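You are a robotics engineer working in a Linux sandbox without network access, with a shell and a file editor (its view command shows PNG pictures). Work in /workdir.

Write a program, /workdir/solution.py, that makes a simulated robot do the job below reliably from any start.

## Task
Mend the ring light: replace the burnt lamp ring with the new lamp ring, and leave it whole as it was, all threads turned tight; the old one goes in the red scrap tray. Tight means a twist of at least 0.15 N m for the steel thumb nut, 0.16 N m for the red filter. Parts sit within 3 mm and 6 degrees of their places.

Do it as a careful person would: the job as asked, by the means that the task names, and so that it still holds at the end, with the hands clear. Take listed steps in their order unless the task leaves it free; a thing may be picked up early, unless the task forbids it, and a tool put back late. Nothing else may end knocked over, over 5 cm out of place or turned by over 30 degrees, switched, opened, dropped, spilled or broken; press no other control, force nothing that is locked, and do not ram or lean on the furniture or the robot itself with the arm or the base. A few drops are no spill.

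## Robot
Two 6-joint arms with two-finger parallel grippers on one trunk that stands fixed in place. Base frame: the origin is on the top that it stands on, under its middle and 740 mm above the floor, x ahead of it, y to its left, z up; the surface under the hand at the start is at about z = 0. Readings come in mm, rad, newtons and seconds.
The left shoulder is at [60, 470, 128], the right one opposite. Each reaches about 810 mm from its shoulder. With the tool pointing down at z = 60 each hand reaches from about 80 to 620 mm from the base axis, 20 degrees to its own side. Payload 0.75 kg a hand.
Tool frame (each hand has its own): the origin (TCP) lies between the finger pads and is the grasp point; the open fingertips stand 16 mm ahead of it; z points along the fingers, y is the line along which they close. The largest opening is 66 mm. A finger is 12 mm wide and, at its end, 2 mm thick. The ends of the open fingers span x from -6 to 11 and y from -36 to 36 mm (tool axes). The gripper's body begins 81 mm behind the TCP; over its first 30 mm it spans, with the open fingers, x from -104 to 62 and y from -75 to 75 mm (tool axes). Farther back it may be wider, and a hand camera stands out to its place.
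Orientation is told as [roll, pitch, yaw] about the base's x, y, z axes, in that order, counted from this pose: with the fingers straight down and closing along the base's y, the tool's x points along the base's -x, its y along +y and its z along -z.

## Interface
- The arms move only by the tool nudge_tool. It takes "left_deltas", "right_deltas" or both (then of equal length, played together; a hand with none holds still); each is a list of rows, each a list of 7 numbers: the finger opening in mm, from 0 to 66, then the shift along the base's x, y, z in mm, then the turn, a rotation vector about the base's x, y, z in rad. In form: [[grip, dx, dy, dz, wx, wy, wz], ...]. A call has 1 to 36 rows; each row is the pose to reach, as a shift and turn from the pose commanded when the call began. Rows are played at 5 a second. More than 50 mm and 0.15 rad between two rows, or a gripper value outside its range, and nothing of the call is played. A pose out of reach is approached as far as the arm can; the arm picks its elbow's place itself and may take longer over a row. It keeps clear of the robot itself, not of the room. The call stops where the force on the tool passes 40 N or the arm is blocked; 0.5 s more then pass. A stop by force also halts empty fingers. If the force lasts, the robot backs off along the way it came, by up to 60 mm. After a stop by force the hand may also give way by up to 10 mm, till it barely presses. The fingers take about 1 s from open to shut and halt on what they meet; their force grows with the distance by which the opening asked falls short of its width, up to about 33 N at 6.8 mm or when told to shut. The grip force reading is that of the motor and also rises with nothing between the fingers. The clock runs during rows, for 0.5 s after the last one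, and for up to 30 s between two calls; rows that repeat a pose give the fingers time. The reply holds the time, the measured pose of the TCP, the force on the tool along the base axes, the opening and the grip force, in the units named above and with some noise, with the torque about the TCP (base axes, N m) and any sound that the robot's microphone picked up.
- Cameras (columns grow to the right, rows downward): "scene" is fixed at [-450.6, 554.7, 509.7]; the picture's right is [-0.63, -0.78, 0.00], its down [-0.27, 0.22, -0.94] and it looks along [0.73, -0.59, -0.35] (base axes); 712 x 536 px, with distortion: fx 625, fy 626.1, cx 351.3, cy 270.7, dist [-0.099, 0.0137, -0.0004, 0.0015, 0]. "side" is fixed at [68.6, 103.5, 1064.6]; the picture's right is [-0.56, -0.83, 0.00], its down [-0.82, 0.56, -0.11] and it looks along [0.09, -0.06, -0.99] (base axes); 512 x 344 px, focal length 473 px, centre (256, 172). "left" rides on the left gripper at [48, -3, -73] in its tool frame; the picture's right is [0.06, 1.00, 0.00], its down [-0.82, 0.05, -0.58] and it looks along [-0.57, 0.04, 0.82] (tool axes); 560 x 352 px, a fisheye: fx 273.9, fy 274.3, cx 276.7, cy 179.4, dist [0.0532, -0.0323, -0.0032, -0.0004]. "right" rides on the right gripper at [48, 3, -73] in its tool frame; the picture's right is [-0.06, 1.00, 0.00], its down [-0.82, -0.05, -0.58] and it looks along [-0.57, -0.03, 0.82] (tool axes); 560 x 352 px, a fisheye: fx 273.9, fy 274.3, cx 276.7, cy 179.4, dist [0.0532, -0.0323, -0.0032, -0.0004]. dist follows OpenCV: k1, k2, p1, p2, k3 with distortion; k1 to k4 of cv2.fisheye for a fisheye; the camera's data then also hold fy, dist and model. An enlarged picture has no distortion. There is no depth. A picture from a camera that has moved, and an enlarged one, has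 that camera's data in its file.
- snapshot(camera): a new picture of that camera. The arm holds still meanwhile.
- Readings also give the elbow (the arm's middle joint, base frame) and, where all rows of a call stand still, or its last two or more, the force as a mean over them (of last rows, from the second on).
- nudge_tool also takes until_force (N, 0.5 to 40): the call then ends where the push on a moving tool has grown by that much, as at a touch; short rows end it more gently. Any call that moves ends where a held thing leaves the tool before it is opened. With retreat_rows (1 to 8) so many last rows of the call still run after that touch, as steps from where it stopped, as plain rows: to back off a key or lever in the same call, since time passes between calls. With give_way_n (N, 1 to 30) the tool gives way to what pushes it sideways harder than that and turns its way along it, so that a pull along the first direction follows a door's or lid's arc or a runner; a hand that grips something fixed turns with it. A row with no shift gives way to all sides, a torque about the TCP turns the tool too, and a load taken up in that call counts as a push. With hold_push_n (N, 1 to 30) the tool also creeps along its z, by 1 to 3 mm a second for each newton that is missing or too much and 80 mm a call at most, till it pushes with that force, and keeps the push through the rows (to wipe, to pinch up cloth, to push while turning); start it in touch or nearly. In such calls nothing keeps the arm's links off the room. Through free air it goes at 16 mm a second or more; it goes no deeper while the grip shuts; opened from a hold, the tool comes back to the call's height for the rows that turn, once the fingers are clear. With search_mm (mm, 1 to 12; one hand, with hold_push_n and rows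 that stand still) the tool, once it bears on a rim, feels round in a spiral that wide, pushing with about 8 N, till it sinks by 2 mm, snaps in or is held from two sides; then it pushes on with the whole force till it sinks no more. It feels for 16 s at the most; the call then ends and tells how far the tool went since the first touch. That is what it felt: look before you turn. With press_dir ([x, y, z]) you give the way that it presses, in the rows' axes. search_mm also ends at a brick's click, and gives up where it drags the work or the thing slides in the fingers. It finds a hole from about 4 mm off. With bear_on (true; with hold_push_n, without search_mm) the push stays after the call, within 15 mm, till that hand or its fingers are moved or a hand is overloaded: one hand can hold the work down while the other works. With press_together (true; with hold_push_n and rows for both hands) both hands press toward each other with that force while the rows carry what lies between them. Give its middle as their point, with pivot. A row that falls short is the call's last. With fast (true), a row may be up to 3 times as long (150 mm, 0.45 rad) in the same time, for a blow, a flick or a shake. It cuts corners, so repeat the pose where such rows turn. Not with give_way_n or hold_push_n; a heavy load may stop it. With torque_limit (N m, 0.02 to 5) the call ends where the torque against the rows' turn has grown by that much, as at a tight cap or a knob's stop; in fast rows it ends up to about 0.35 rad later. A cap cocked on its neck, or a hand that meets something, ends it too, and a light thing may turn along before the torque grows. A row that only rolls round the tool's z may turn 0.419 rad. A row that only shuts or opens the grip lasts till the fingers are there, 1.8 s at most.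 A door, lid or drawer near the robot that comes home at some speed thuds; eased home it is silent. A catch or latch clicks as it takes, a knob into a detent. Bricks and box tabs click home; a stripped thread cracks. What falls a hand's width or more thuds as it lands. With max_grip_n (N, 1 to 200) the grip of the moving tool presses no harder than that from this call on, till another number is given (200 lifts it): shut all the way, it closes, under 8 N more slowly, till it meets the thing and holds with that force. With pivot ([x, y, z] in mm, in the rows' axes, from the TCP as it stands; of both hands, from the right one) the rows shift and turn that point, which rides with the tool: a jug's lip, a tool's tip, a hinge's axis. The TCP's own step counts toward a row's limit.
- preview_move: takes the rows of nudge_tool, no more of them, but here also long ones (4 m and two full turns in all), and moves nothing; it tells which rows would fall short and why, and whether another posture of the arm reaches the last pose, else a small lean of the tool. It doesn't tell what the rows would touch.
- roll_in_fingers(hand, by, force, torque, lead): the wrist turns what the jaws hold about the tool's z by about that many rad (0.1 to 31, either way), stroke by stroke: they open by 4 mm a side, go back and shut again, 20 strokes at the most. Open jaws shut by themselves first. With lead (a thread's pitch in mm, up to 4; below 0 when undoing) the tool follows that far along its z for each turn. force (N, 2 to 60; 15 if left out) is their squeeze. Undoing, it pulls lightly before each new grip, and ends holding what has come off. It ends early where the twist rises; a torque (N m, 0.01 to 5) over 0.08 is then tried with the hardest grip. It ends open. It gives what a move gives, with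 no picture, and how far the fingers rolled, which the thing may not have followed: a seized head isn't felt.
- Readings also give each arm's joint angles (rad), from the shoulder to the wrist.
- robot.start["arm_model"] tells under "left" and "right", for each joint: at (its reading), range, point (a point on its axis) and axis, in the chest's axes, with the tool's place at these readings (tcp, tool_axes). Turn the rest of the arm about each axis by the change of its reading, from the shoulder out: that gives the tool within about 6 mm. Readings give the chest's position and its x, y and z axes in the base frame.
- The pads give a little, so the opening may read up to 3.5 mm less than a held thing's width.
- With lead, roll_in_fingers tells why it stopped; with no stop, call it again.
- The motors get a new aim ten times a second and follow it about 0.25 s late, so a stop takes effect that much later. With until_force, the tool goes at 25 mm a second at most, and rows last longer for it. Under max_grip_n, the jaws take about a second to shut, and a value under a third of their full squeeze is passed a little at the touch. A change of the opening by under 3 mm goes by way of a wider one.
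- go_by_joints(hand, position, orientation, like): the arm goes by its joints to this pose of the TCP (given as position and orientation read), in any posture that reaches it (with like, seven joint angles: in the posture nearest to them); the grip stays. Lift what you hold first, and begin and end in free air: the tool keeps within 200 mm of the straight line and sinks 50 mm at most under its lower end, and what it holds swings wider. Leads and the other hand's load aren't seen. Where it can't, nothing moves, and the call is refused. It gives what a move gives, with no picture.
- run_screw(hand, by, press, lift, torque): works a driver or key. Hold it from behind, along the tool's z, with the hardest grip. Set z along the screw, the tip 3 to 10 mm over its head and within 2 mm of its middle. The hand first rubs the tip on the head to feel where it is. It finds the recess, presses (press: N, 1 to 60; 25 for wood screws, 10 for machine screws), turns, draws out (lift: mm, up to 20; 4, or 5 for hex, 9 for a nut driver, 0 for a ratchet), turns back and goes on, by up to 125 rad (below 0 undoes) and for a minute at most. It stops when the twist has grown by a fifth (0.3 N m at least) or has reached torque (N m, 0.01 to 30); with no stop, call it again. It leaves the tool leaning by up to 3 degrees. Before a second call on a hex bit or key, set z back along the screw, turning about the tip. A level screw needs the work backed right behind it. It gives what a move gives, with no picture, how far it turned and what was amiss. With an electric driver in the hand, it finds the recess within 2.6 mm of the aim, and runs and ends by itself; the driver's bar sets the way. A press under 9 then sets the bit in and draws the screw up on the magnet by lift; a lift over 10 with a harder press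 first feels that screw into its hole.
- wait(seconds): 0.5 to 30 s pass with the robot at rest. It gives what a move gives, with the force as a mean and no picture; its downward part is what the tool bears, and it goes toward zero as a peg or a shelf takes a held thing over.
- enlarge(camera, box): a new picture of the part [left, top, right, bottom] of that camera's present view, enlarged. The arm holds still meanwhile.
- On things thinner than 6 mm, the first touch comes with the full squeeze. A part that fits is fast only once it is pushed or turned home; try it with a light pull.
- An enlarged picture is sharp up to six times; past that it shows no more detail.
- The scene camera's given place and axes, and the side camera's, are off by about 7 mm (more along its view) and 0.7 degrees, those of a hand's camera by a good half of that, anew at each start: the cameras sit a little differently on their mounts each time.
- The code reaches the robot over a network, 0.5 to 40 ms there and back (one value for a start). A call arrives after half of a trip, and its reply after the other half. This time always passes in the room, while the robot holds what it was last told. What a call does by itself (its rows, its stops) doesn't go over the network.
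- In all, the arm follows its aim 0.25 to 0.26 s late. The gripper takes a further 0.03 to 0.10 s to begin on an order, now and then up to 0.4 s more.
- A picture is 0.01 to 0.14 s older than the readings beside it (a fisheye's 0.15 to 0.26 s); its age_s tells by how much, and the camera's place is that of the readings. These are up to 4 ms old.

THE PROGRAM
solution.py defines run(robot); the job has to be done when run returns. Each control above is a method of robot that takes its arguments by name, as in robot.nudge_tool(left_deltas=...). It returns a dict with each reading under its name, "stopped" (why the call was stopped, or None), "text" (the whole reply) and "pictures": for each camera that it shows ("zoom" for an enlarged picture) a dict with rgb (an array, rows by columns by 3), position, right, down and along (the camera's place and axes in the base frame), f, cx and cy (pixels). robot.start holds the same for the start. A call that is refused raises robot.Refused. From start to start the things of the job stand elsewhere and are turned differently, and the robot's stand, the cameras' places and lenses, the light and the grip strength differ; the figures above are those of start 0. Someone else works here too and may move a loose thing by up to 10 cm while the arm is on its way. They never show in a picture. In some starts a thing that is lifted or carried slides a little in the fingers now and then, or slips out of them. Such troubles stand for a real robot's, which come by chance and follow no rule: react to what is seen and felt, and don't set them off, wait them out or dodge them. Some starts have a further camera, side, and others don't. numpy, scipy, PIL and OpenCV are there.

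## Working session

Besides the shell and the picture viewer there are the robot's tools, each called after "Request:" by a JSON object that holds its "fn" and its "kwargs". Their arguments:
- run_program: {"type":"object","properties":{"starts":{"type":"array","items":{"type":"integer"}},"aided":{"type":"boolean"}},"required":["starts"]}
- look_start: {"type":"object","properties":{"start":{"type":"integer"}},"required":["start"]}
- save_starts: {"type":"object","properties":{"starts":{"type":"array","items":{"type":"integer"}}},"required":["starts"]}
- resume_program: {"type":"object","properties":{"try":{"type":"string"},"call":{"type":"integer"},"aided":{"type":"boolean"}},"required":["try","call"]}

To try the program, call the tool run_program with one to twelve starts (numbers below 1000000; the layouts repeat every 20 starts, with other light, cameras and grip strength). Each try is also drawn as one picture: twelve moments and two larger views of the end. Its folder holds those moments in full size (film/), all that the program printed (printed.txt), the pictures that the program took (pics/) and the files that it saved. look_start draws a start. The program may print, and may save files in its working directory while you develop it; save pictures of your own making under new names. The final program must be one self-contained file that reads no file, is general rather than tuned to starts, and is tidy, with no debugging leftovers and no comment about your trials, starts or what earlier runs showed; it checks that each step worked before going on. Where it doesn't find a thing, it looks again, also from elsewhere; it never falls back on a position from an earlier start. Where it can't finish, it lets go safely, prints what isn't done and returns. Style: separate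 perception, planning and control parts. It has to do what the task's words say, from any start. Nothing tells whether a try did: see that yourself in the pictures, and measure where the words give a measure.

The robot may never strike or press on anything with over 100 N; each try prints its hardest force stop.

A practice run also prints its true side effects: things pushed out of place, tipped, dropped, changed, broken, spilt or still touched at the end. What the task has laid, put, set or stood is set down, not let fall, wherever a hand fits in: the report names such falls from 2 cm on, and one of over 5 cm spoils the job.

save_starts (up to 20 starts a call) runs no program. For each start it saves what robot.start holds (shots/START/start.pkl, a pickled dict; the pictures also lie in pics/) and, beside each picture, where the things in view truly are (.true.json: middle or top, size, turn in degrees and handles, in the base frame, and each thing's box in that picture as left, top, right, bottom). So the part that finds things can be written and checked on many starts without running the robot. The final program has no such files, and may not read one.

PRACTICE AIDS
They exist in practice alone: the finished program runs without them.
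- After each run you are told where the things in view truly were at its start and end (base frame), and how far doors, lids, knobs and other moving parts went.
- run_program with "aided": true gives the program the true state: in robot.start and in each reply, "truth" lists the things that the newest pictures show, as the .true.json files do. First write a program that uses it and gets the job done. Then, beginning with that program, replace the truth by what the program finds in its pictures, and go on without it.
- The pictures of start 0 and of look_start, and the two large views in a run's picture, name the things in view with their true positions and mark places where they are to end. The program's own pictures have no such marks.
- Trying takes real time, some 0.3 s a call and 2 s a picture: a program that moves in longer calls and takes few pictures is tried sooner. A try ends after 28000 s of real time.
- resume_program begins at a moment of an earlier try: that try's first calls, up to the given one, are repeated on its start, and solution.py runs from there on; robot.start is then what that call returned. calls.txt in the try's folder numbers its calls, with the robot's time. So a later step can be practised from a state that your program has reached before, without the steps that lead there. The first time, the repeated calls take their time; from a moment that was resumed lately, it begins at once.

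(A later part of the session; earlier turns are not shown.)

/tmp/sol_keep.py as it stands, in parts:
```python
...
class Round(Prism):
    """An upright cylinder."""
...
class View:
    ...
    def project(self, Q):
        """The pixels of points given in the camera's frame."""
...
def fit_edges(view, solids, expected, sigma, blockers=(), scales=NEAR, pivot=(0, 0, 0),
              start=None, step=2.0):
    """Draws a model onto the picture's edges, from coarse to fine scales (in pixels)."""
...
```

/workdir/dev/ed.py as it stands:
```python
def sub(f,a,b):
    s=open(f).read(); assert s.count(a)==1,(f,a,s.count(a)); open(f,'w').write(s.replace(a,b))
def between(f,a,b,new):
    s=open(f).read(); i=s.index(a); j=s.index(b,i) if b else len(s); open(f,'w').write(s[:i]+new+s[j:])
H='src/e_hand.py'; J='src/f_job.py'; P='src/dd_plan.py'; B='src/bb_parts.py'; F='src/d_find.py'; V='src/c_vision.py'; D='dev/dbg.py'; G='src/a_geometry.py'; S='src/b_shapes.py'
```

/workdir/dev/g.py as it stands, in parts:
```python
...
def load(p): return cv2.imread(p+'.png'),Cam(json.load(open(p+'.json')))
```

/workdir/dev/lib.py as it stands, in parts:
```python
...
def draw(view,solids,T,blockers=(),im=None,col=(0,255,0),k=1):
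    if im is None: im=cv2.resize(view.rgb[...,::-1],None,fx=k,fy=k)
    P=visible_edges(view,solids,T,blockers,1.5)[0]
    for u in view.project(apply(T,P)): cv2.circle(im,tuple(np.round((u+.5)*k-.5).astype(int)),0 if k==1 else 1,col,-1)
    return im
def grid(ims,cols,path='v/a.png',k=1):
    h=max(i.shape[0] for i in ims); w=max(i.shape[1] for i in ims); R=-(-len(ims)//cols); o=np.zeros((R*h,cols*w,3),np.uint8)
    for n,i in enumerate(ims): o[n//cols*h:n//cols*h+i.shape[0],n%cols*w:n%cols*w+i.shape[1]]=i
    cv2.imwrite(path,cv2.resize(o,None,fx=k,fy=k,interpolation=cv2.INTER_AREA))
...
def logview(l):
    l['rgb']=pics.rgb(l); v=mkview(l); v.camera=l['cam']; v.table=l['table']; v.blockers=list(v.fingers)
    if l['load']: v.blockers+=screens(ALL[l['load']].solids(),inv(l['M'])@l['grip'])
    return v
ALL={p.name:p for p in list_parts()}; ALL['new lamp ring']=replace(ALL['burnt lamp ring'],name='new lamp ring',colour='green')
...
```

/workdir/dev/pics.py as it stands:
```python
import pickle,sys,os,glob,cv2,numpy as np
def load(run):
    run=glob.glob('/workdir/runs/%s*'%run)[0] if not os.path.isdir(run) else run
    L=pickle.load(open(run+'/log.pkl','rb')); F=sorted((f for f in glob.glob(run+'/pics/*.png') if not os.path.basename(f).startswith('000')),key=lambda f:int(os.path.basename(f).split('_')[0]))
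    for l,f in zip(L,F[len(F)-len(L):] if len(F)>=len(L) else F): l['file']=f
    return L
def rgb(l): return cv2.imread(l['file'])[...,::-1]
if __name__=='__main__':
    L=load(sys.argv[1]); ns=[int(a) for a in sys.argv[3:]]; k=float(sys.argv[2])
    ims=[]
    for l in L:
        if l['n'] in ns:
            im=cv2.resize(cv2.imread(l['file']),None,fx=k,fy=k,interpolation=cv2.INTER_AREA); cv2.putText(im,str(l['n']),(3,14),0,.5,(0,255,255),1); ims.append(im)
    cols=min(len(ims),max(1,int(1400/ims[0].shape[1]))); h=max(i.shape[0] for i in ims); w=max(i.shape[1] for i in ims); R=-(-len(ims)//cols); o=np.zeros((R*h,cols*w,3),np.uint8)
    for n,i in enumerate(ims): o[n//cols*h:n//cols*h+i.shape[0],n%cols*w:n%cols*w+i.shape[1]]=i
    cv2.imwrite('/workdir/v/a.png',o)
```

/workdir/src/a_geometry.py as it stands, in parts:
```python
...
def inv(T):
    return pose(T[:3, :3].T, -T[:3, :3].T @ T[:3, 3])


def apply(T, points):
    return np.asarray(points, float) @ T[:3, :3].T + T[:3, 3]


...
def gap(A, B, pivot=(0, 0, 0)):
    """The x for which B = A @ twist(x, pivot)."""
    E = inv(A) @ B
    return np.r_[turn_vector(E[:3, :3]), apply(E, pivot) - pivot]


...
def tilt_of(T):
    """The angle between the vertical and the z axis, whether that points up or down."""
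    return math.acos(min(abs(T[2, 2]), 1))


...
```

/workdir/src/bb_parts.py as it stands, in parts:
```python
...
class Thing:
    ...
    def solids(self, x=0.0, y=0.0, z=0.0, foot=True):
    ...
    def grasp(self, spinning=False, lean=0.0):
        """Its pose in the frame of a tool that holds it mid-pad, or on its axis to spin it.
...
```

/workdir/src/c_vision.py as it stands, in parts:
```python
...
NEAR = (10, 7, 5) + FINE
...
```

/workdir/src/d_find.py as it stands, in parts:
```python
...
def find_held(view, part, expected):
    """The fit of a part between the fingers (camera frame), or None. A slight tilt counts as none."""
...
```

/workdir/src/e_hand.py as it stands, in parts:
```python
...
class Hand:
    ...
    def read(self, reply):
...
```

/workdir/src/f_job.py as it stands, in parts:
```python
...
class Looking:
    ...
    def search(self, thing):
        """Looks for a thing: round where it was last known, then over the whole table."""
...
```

```bash
cd /workdir; grep -n -B34 -A12 "passed its limit" runs/022_start50/log.txt | cut -c1-200 | head -52; sed -n '/STOPPED/,+9p' runs/022_start62/log.txt | cut -c1-170
```

```text
467- 542  919     push [ 0.8 -1.4  7.7] [277.2  58.5  43.2] yaw -32 w 22.5 F [ 6.2 -7.3 -0.7] tw 0.02
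468- 543  919     grip [-22.8  -0.    0.    0.2  -1.9  -1.8] w 22.5 at [271.3  63.   24.4] [([285.0, 74.0, 36.0], 33.0, 0), ([73.0, 156.0, 8.0], 19.0, 0)]
469- 543  919    > park left [left]
470- 544  925     travel left [271.9 217.6 170. ]/-2 [-1.5  1.3  0.1] lean 0.40
471- 546  929     travel left [227.7 219.5  62. ]/-2 [ 0.9 -3.7 -1.6] lean 0.40
472- 547  929     grip [-22.8  -0.1   0.    0.1  -2.1  -1.9] w 22.5 at [219.2 223.6  44.3] [([227.0, 232.0, 56.0], 62.0, 0), ([73.0, 156.0, 8.0], 19.0, 0)]
473- 549  932     push [-1.   0.5 -0.3] [228.6 219.1  24.5] yaw -2 w 22.5 F [-1.8  1.2 -0.5] tw 0.01
474- 550  933     push [-1.2 -0.2  1.2] [228.9 219.8  21. ] yaw -2 w 22.5 F [ 1.   0.9 -1.3] tw -0.02
475- 551  934     push [-2.3  0.6  0.1] [229.9 219.   20.2] yaw -2 w 22.5 F [ 0.   0.9 -1. ] tw -0.00
476- 552  935     push [-0.7 -0.1  0.8] [228.4 219.7  17.4] yaw -3 w 22.5 F [-2.2  0.7 -1.4] tw 0.04
477- 552  935     touch True -1.8 [-2.2  0.7 -1.4]
478- 554  938     push [-0.7  0.8  1.5] [229.  218.7  60.5] yaw -3 w 33.8 F [ 0.  -0.8 -1.2] tw 0.02
479- 555  938     find left thumb nut [219.6 219.8   0. ]/0 [([228.0, 229.0, 8.0], 62.0, 0), ([73.0, 156.0, 8.0], 19.0, 0)]
480- 555  938     lower_to [220. 220.   0.]/88 True
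481- 555  938    > pick_up left left thumb nut
482- 556  944     travel left [221.8 221.5  62. ]/38 [ 0.1  1.1 -0.3] 
483- 558  945     find left thumb nut [220.3 219.2   0. ]/0 [([228.0, 229.0, 8.0], 62.0, 0), ([73.0, 156.0, 8.0], 19.0, 0)]
484- 561  949     travel left [222.6 221.   40.8]/38 [-1.4 -0.3 -1.5] 
485- 562  949     find left thumb nut [220.  218.9   0. ]/0 [([228.0, 229.0, 8.0], 62.0, 0), ([73.0, 156.0, 8.0], 19.0, 0)]
486- 566  955     push [ 0.8  0.2 -0.3] [221.7 220.7  53.3] yaw 38 w 22.5 F [ 0.1 -1.6 -0.8] tw -0.01
487- 567  955     grip [ 3.5 -0.  -0.   0.1  0.8  1. ] w 22.5 at [218.  218.   35.6] [([227.0, 229.0, 44.0], 62.0, 0), ([73.0, 156.0, 8.0], 19.0, 0)]
488- 567  955   > set_on left left thumb nut 1.50
489- 570  961    travel left [200.  114.9 159.2]/86 [-0.2  0.5  0.4] 
490- 571  961    grip [ 3.4 -0.1 -0.   0.1  0.6  0.7] w 22.5 at [200.3 110.6 140.7] [([211.0, 121.0, 148.0], 110.0, 4), ([73.0, 156.0, 8.0], 19.0, 0)]
491- 571  961    sight 0.75 [-0.3 -0.3 -0.   0.3 -0.5  0.5]
492- 575  967    settle 0.7 False [ 1.1 -1.   0.1]
493- 576  967    grip [ 3.3 -0.1 -0.   0.2  0.6  0.7] w 22.5 at [198.8 112.4 133.8] [([210.0, 122.0, 142.0], 110.0, 4), ([73.0, 156.0, 8.0], 19.0, 0)]
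494- 576  967    sight 0.76 [-0.  -0.4 -0.  -0.1 -0.3  0.1]
495- 579  970    settle 0.6 True [ 0.  -0.2 -1.5]
496- 580  973    push [ 0.1  2.6 -4.5] [199.8 112.2 144.9] yaw 86 w 22.5 F [ 1.2 -3.2  6.4] tw 0.01
497- 581  973    grip [-18.8  -0.   -0.    0.2  -3.7  -0.4] w 22.5 at [199.5 114.3 125.8] [([210.0, 119.0, 135.0], 106.0, 17), ([73.0, 156.0, 8.0], 19.0, 0)]
498- 581  973    sight 0.81 [-0.  -0.1  0.   0.3  0.5  0.1]
499- 582  974   > screw_down left left thumb nut
500- 584  976    settle 0.9 True [0.3 0.7 0.2]
501: 585  979    STOPPED stopped in row 11 (left hand): the force on the tool passed its limit at 40 N (the reading [0.4, -0.6, 1.4] [-0.1, -0.4, 0.0] [200.7, 121.9, 144.0] [298.7, -429.3, 254.7]
502: 585  979    ! roll stopped in row 11 (left hand): the force on the tool passed its limit at 40 N (the readings are from after the stop); the commanded pose is now the measured one
503- 585  979  > clear_hands
504- 587  982   push [-1.5  2.5 -0.7] [195.  113.4 170.7] yaw -33 w 13.7 F [ 0.  -0.5 -1. ] tw 0.03
505- 587  982  > locate left thumb nut
506- 588  985   travel left [199.7 112.3 170. ]/-92 [-2.3  2.  -0.8] 
507- 590  986   sight 0.65 [-0.   0.6  0.1  0.3  0.9 -0.6]
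508- 590  986   lift left thumb nut None [(130.0, -97.0, 146)] 
509- 590  986   > search left thumb nut
510- 591  989    travel left [200. 110. 290.]/-35 [-2.3  2.  -0.7] 
511- 592  989    find left thumb nut [220.9  68.9   0. ]/0 [([211.0, 98.0, 130.0], -97.0, 146), ([73.0, 156.0, 8.0], 19.0, 0)]
512- 592  989  > put_on left thumb nut
513- 592  989   > fetch left left thumb nut
514- 593  992    travel left [204.1 110.7 200. ]/-68 [ 0.1  0.9 -0.3] 
 342  626   STOPPED stopped in row 8 (left hand): the held thing left the tool; the commanded pose is now the  [-5.8, 5.0, -1.4] [-0.1, 0.3, -0.7] [380.7, 100.1, 163.1] [
 342  626   ! move stopped in row 8 (left hand): the held thing left the tool; the commanded pose is now the measured one
 342  626  > clear_hands
 343  626  > locate reflector ring
 345  630   travel left [321.9  31.5 170. ]/-85 [-1.5 -0.7 -2.9] 
 347  631   sight 0.69 [-0.  -0.  -0.1  0.  -0.3  1.4]
 347  631   lift reflector ring None  
 347  631   > search reflector ring
 348  635    travel left [200. 110. 290.]/-35 [-0.   0.8 -2.5] 
 349  635    find reflector ring [482.3 108.3   0. ]/-0 [([479.0, 93.0, 6.0], -63.0, 0)]
```

```bash
cd /workdir; cat > /tmp/a.py <<'E'
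exec(open('dev/lib.py').read())
ims=[]
for run,n in (('022_start50',567),('022_start50',576),('022_start50',581),('022_start50',543)):
    L=pics.load(run); l=[l for l in L if l['n']==n][0]; v=logview(l); p=ALL['left thumb nut']
    f=find_held(v,p,inv(l['M'])@l['grip']); print(f.score,gap(p.grasp(),l['M']@f.T,(0,0,3))*[57,57,57,1,1,1])
    u=v.project(apply(f.T,[[0,0,10]]))[0].astype(int)*3
    im=cv2.resize(v.rgb[...,::-1],None,fx=3,fy=3,interpolation=cv2.INTER_CUBIC); im2=draw(v,p.solids(),f.T,v.fingers,k=3,im=im.copy())
    ims+=[i[u[1]-170:u[1]+170,u[0]-170:u[0]+170] for i in(im,im2)]
grid(ims,4)
E
python3 /tmp/a.py; grep -h "grip \[" runs/02[12]*/log.txt | grep "w 2[23]\." | sed 's/.*grip \[ *\([-0-9.]*\) .*/\1/' | awk '{printf "%d\n",$1+($1>0?.5:-.5)}' | sort -n | uniq -c | tr '\n' ';'
```

```text
0.5726837307105586 [ 3.47 -0.01 -0.    0.14  0.79  0.96]
0.6229553376115864 [ 3.33 -0.14 -0.    0.16  0.57  0.72]
0.4932060905305083 [-18.81  -0.04  -0.03   0.18  -3.7   -0.41]
0.7767298840082161 [-22.81  -0.03   0.01   0.16  -1.93  -1.79]
      2 -23;      1 -19;      2 0;     30 1;     34 2;     90 3;     36 4;      1 5;      3 6;      3 7;      1 8;
```

View /workdir/v/a.png

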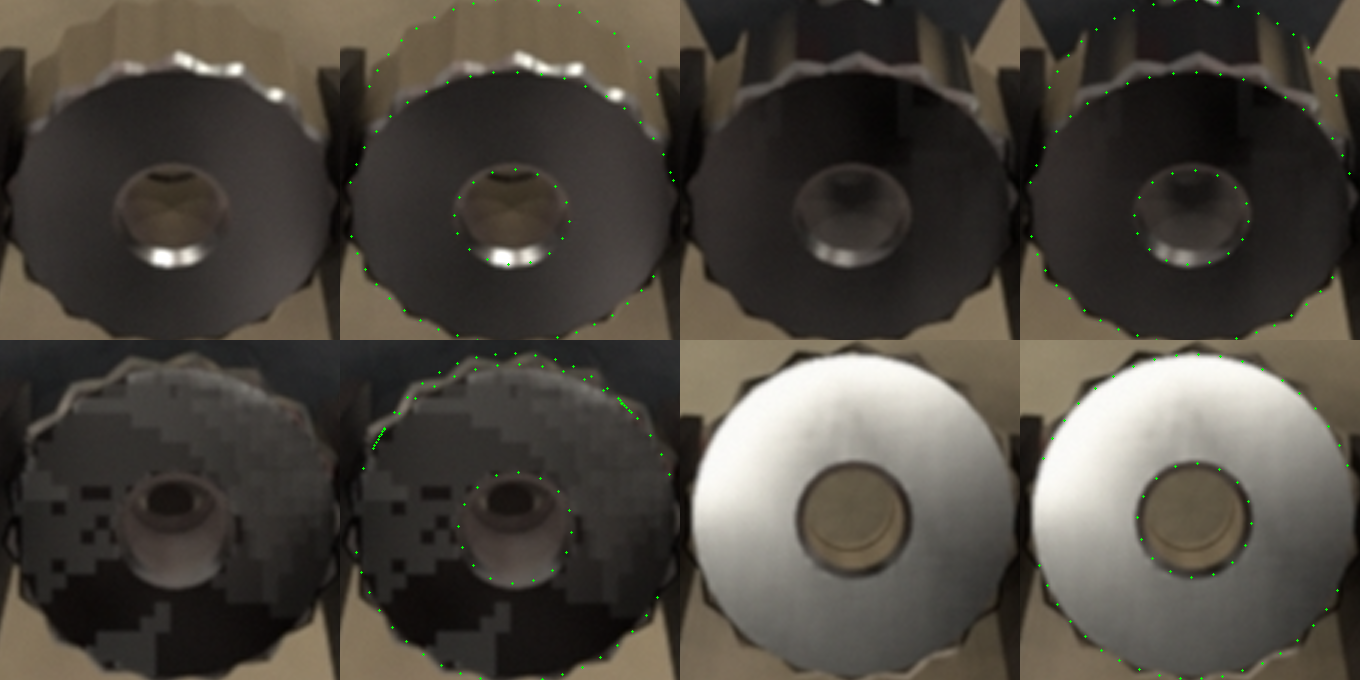

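```bash
cd /workdir; cat > dev/t25.py <<'E'
exec(open('dev/lib.py').read())
import glob
def firsts(kinds):
    out=[]
    for run in sorted(glob.glob('runs/02[1-9]*')):
        L=pics.load(run); last=None
        for l in L:
            if l['load'] and l['load']!=last and l['model'] is None and ALL[l['load']].kind in kinds and tilt_of(l['grip'])<.1: out.append(l)
            last=l['load']
    return out
def free(v,solids,exp,piv,tilt=8):
    return fit_edges(v,solids,exp,np.r_[np.radians([tilt,.7,.5]),1.5,3,3],v.fingers,NEAR,piv,None,1.0)
if __name__=='__main__':
  Ls=firsts(['nut'])[::2]; Vs=[logview(l) for l in Ls]; print(len(Ls))
  def ev(solids):
    R=[]
    for l,v in zip(Ls,Vs):
        f=free(v,solids,inv(l['M'])@l['grip'],(0,0,10)); R.append([f.score,*(gap(ALL['left thumb nut'].grasp(),l['M']@f.T,(0,0,10))*[57,57,57,1,1,1])[[0,3,4]]])
    R=np.array(R); return np.median(R,0),R.std(0)
  print('old',*ev([Round(11.4,5.2,15.8,bore=4)]))
  for rt,rb,zb,z0,b,w in [(11,11.6,15,5.2,4,.5),(11,11.6,15,5.2,4.2,.3),(10.9,11.6,15,5.8,4.2,.5),(11,11.6,15,6.5,4.2,.5),(10.8,11.4,15,6,4.0,.3)]:
    print(rt,rb,zb,z0,b,w,*ev([Round(rt,zb,15.8,bore=b,foot=False),Round(rb,z0,zb,weight=w)]))
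  for r,z0,b in[(11.1,5.2,4),(11.1,6,4),(11.2,6.5,4.2),(11.4,6.5,4)]: print(r,z0,b,*ev([Round(r,z0,15.8,bore=b)]))
  for nm,p in ALL.items():
    if p.kind=='nut': continue
    R=[]
    for l in [l for l in firsts([p.kind]) if l['load']==nm][:20]:
        v=logview(l); f=free(v,p.solids(),inv(l['M'])@l['grip'],(0,0,p.height/2)); R.append([f.score,*(gap(p.grasp(),l['M']@f.T,(0,0,p.height/2))*[57,57,57,1,1,1])[[0,3,4]]])
    print(nm,np.median(R,0),np.std(R,0))
E
time python3 dev/t25.py
```

```text
33
old [ 0.66  2.99  0.01 -1.37] [0.05 0.57 0.07 1.55]
11 11.6 15 5.2 4 0.5 [ 0.66  0.03 -0.   -1.11] [0.05 0.43 0.05 1.51]
11 11.6 15 5.2 4.2 0.3 [ 0.64  0.2   0.   -1.16] [0.05 0.51 0.06 1.49]
10.9 11.6 15 5.8 4.2 0.5 [ 0.62  0.48 -0.02 -0.76] [0.05 0.53 0.06 1.48]
11 11.6 15 6.5 4.2 0.5 [ 0.63  1.46 -0.04 -0.73] [0.05 0.59 0.07 1.47]
10.8 11.4 15 6 4.0 0.3 [ 0.67  0.63 -0.03 -0.19] [0.06 0.5  0.09 1.47]
11.1 5.2 4 [ 0.66  2.5  -0.01 -0.65] [0.07 0.49 0.08 1.51]
11.1 6 4 [ 0.62  3.56 -0.08 -0.35] [0.07 3.1  0.13 1.43]
11.2 6.5 4.2 [ 0.57  4.45 -0.1  -0.38] [0.06 1.98 0.14 1.4 ]
11.4 6.5 4 [ 0.61  4.77 -0.02 -0.51] [0.05 0.63 0.09 1.53]
burnt lamp ring [ 0.61  1.11 -0.03 -0.54] [0.05 3.41 0.08 1.19]
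reflector ring [0.73 1.22 0.06 0.01] [0.1  2.21 0.09 1.02]
diffuser ring [ 0.61  1.58 -0.14 -0.01] [0.04 0.71 0.12 0.93]
polariser ring [ 0.63 -0.12 -0.01 -0.13] [0.03 0.37 0.07 0.74]
lamp clamp [ 0.8   0.32  0.01 -0.09] [0.04 0.37 0.06 0.89]
red filter [ 0.68 -0.21  0.09 -2.44] [0.1  7.88 0.17 2.37]
new lamp ring [ 0.67 -0.44 -0.02 -0.21] [0.02 0.27 0.07 1.12]
real	0m38.049s
user	0m36.077s
sys	0m0.987s
```

```bash
cd /workdir; cat > /tmp/e.py <<'E'
exec(open('dev/ed.py').read())
between(B,'        bottom = z + (5.2','    def grasp(self','''        if self.kind == "nut":
            return [Round(11.5, z + 5.2, top - 0.8, (x, y), weight=0.5),
                    Round(10.9, top - 0.8, top, (x, y), self.bore, foot=False)]
        return [Round(self.width / 2, z, top, (x, y), self.bore, foot=foot)]

''')
E
python3 /tmp/e.py; cat > /tmp/a.py <<'E'
src=open('dev/t25.py').read(); exec(src[:src.index("if __name__")])
ims=[]; p=ALL['red filter']
for l in firsts(['filter'])[:12]:
    v=logview(l); f=free(v,p.solids(),inv(l['M'])@l['grip'],(0,0,7)); print('%.2f'%f.score,gap(p.grasp(),l['M']@f.T,(0,0,7))*[57,57,57,1,1,1])
    u=v.project(apply(f.T,[[0,0,10]]))[0].astype(int)*2
    im=cv2.resize(v.rgb[...,::-1],None,fx=2,fy=2,interpolation=cv2.INTER_CUBIC); im2=draw(v,p.solids(),f.T,v.fingers,k=2,im=im.copy())
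    ims+=[im2[u[1]-170:u[1]+170,u[0]-170:u[0]+170]]
grid(ims,4)
E
python3 /tmp/a.py
```

```text
0.70 [ 1.76  0.55 -0.    0.23 -3.55 -2.14]
0.75 [-0.36 -0.05 -0.    0.32 -0.05 -2.63]
0.58 [-3.49  0.4   0.01  0.08 -2.64 -2.73]
0.53 [-19.01   0.07   0.     0.34  -6.18  -7.95]
0.82 [ 1.    0.64 -0.    0.09 -0.46 -2.56]
0.67 [-4.54  0.12  0.    0.09 -2.77 -0.92]
0.63 [-1.94  0.39  0.    0.1  -3.02 -3.05]
0.67 [ 1.56  0.39 -0.    0.08 -2.23 -3.09]
0.72 [ 0.26  0.45  0.    0.14 -0.22  0.88]
0.49 [-18.85   0.11   0.     0.32  -5.96  -8.5 ]
0.78 [ 1.    0.71  0.    0.02  0.91 -2.15]
0.48 [-18.9    0.05   0.     0.41  -5.44  -8.31]
```

View /workdir/v/a.png

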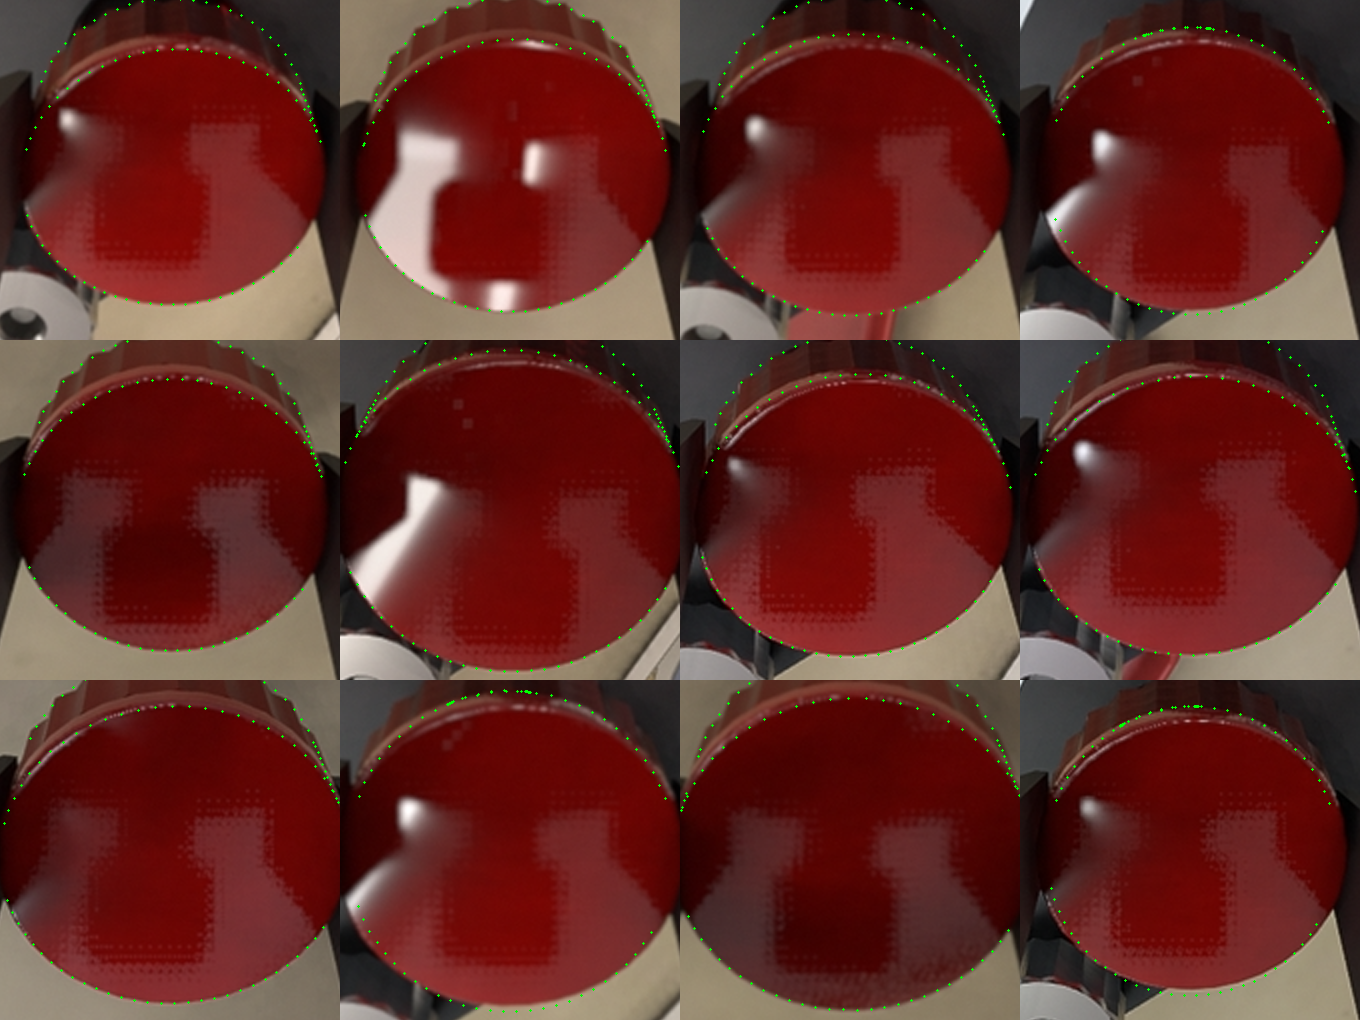

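```bash
cd /workdir; awk '$1>=285 && $1<=341' runs/022_start62/log.txt | grep -v "push\|settle" | cut -c1-170; python3 dev/pics.py 022_start62 0.6 $(seq 290 341)
```

```text
 285  538   grip [ 0.4 -0.3  0.   0.  -0.5  2.5] w 51.0 at [391.  200.1  46.8] [([393.0, 192.0, 49.0], -70.0, 1)]
 287  541   touch False 13.4 [-2.3  2.2 13.2]
 288  543   lower_to [390. 200.   0.]/25 False
 289  547   travel left [454.2 170.  170. ]/-85 [-0.2  0.7  1. ] 
 291  550   travel left [448.7 218.2  62. ]/-125 [-0.8 -1.   0.7] 
 292  550   grip [ 1.1  0.1  0.   0.2 -0.5  2.8] w 51.0 at [451.4 221.4  45.2] [([455.0, 209.0, 47.0], -130.0, 1)]
 294  554   touch False 13.7 [-3.7  2.8 11. ]
 295  555   lower_to [450. 220.   0.]/-35 False
 296  560   travel left [354.  210.1 170. ]/-85 [-0.8  0.3  1.6] 
 298  562   travel left [350.  257.9  62. ]/-85 [-0.7  0.2 -0.6] 
 299  562   grip [ 1.2  0.5  0.  -0.  -0.6  2.8] w 50.9 at [350.5 259.9  45.9] [([358.0, 255.0, 48.0], -90.0, 1)]
 301  566   touch False 13.8 [-4.8  3.8 15.6]
 302  567   lower_to [350. 260.   0.]/5 False
 303  571   travel left [294.1 220.3 170. ]/-85 [ 0.3 -0.7  0.6] 
 305  574   travel left [291.5 268.8  62. ]/-35 [-0.5  1.1  0.5] 
 306  574   grip [ 1.2  0.3  0.   0.  -0.7  1.8] w 50.5 at [290.8 269.2  44.1] [([299.0, 269.0, 47.0], -47.0, 0)]
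 310  580   touch True 3.1 [-2.6  1.4  8.3]
 313  583   find polariser ring [291.6 269.8   0. ]/-0 [([300.0, 269.0, 5.0], -49.0, 0)]
 313  583   lower_to [290. 270.   0.]/55 True
 313  583  > take_off diffuser ring
 313  583   > approach left diffuser ring -1.49
 314  587    travel left [322.1  28.7 160. ]/-85 [-0.5 -0.6 -2.8] 
 316  588    sight 0.65 [-0.1 -0.   0.1  1.3  0.1  0.9]
 320  592    sight 0.53 [-0.  -0.  -0.  -1.3  0.6 -0.1]
 324  598  ! take_off the fingers missed the diffuser ring
 324  598  > clear_hands
 325  600  > locate diffuser ring
 326  601   travel left [321.9  31.5 170. ]/-85 [0.6 0.9 4.3] 
 328  602   sight 0.65 [ 0.3  0.4 -0.1 -0.6 -1.8  0.2]
 328  602   lift diffuser ring None  
 328  602   > search diffuser ring
 329  606    travel left [200. 110. 290.]/-35 [ 1.4  0.1 -3.5] 
 330  606    find diffuser ring [360.6 261.7   0. ]/0 [([364.0, 256.0, 5.0], -101.0, 0)]
 330  606  > take_off reflector ring
 330  606   > approach left reflector ring -1.49
 332  611    travel left [322.1  28.7 160. ]/-85 [-0.   0.8  1.9] 
 334  612    sight 0.65 [ 0.  -0.   0.1  1.3  0.7  0.8]
 337  616    sight 0.57 [-0.3 -0.2  0.  -0.1  0.9 -0.6]
 341  622   grip [ 1.  -0.5  0.   0.1 -0.   2.6] w 50.9 at [321.3  32.4 134.4] [([310.0, 32.0, 140.0], -92.0, 1)]
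 341  622   sight 0.76 [ 0.1 -0.1 -0.  -0.5 -0.4 -1.1]
 341  622  > park left [left]
```

View /workdir/v/a.png

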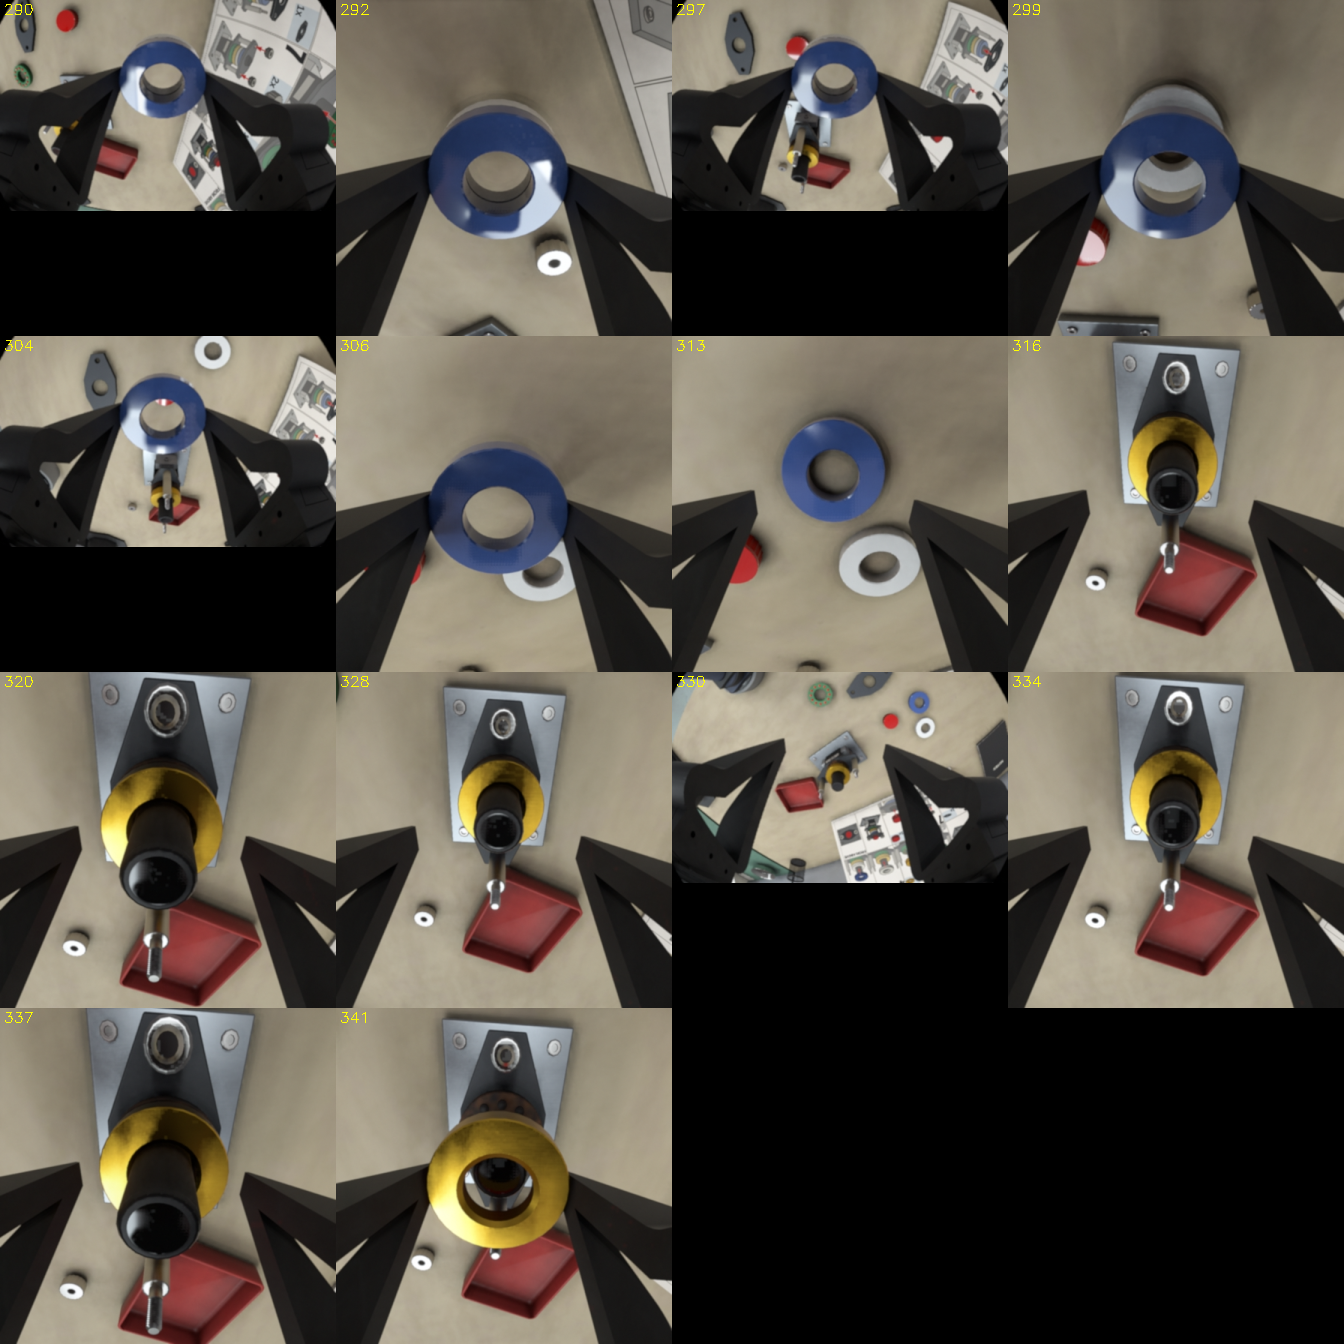

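```bash
cd /workdir; cat > dev/t26.py <<'E'
import sys,re,numpy as np
np.set_printoptions(precision=1,suppress=True,linewidth=190)
for f in sys.argv[1:]:
    ctx=None; out=[]; miss=0
    for l in open(f):
        m=re.search(r'> (take_off|pick_up left|pick_up right) (\w+)',l)
        if m: ctx=(m[1][0],m[2][:3]); miss=0
        m=re.search(r'settle \S+ \w+ \[(.*?)\]',l)
        if m: miss=float(m[1].split()[2])
        m=re.search(r'grip \[(.*?)\]',l)
        if m and ctx:
            if ctx[1] in('lam','pol','dif','ref','bur','new'): out.append((ctx[0],'%.1f(%.1f)'%(float(m[1].split()[5]),miss) if ctx[0]=='t' else m[1].split()[5]))
            ctx=None
    print(f.split('/')[1][:3],f.split('start')[1][:3],' '.join(o[1] for o in out if o[0]=='t'),'|',' '.join(o[1] for o in out if o[0]=='p'))
E
python3 dev/t26.py runs/02[12]*/log.txt
```

```text
021 46/ 1.3(0.4) 0.1(-0.8) 2.4(0.8) 1.7(0.9) -0.5(-1.0) | 1.5 1.8 2.2 1.8 0.1 -1.4
021 50/ -0.0(-0.4) 0.7(0.3) 2.4(0.8) 1.2(0.7) 1.4(0.8) | 
021 52/ 0.2(0.3) -0.4(-0.3) 1.3(-0.1) 0.2(0.1) 0.7(0.3) | 2.1 -2.1 1.1 1.1 0.9 0.2 1.5
021 55/ 1.1(0.3) 1.8(1.2) -0.4(-0.6) 2.0(0.9) 1.4(0.5) | 1.2 1.8 0.3 -0.5 1.4 1.3
021 56/ 0.7(0.4) 0.6(0.3) 0.9(-0.6) 2.0(1.5) 1.6(0.9) | 
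021 57/ 1.0(0.3) 1.0(0.7) 1.2(0.1) 1.0(0.5) 0.3(-1.3) | 0.3 1.2 1.7 -1.3 1.7 1.8 1.6
021 59/ 0.8(0.1) 0.4(0.0) 2.1(0.3) 1.9(1.8) -0.1(-0.5) | 2.8 1.5 0.8 -1.8 0.8 -0.2
021 60/ 1.4(0.5) -1.0(-1.0) -0.3(-1.5) 0.3(-0.2) 0.9(0.7) | 1.3 2.8 -2.5 1.9 0.2 1.9
021 61/ 1.1(-0.0) 0.0(-0.1) 1.2(0.6) 1.3(1.0) -1.2(-1.7) | 2.1 0.6 1.2 2.5 2.3 0.6 1.9
021 62/ 0.1(-0.4) -0.2(-0.6) -1.6(-1.5) 3.3(2.8) | 
021 63/ -0.2(-0.9) 0.2(0.1) 2.5(1.5) 2.4(1.5) 2.8(1.3) | 1.2 1.6 2.6 1.3 1.5 0.6 0.7
021 68/ -0.2(-0.8) -0.7(-1.3) -3.4(-3.6) 1.7(1.6) -0.0(-0.4) | 0.7 1.2 -1.6 2.1 -2.
022 50/ 0.9(0.0) 1.7(1.2) 0.9(-0.3) 0.0(-0.6) -0.1(-0.2) | 0.8 -1. 2.1 -0.5 1.
022 55/ 0.9(0.5) 0.4(0.8) 1.8(0.5) 0.5(-0.1) 0.5(-0.2) | 1.8 2.2 2.6 -0.3 1.3 1.3
022 56/ 2.6(2.1) 1.8(1.6) 0.9(-0.5) 0.7(-1.2) 0.4(-0.2) | 1.8 2. -0.6 1.2 2.4 0.1 1.1
022 62/ 2.5(2.7) 3.1(1.7) 2.6(1.3) -0.9(-1.0) | 1.4 0.9 2.2 2.1 0.2 -0.4
022 68/ -0.7(0.3) -0.8(-1.0) 0.9(-0.3) -1.0(-0.9) -1.3(-0.8) | 0.6 0. 2.2 -1.6 -1.
022 70/ 0.6(-0.1) 0.2(0.2) 1.8(0.5) 1.3(0.9) 0.8(0.1) | 1.6 2.2 0.9 -0.2 1.1
```

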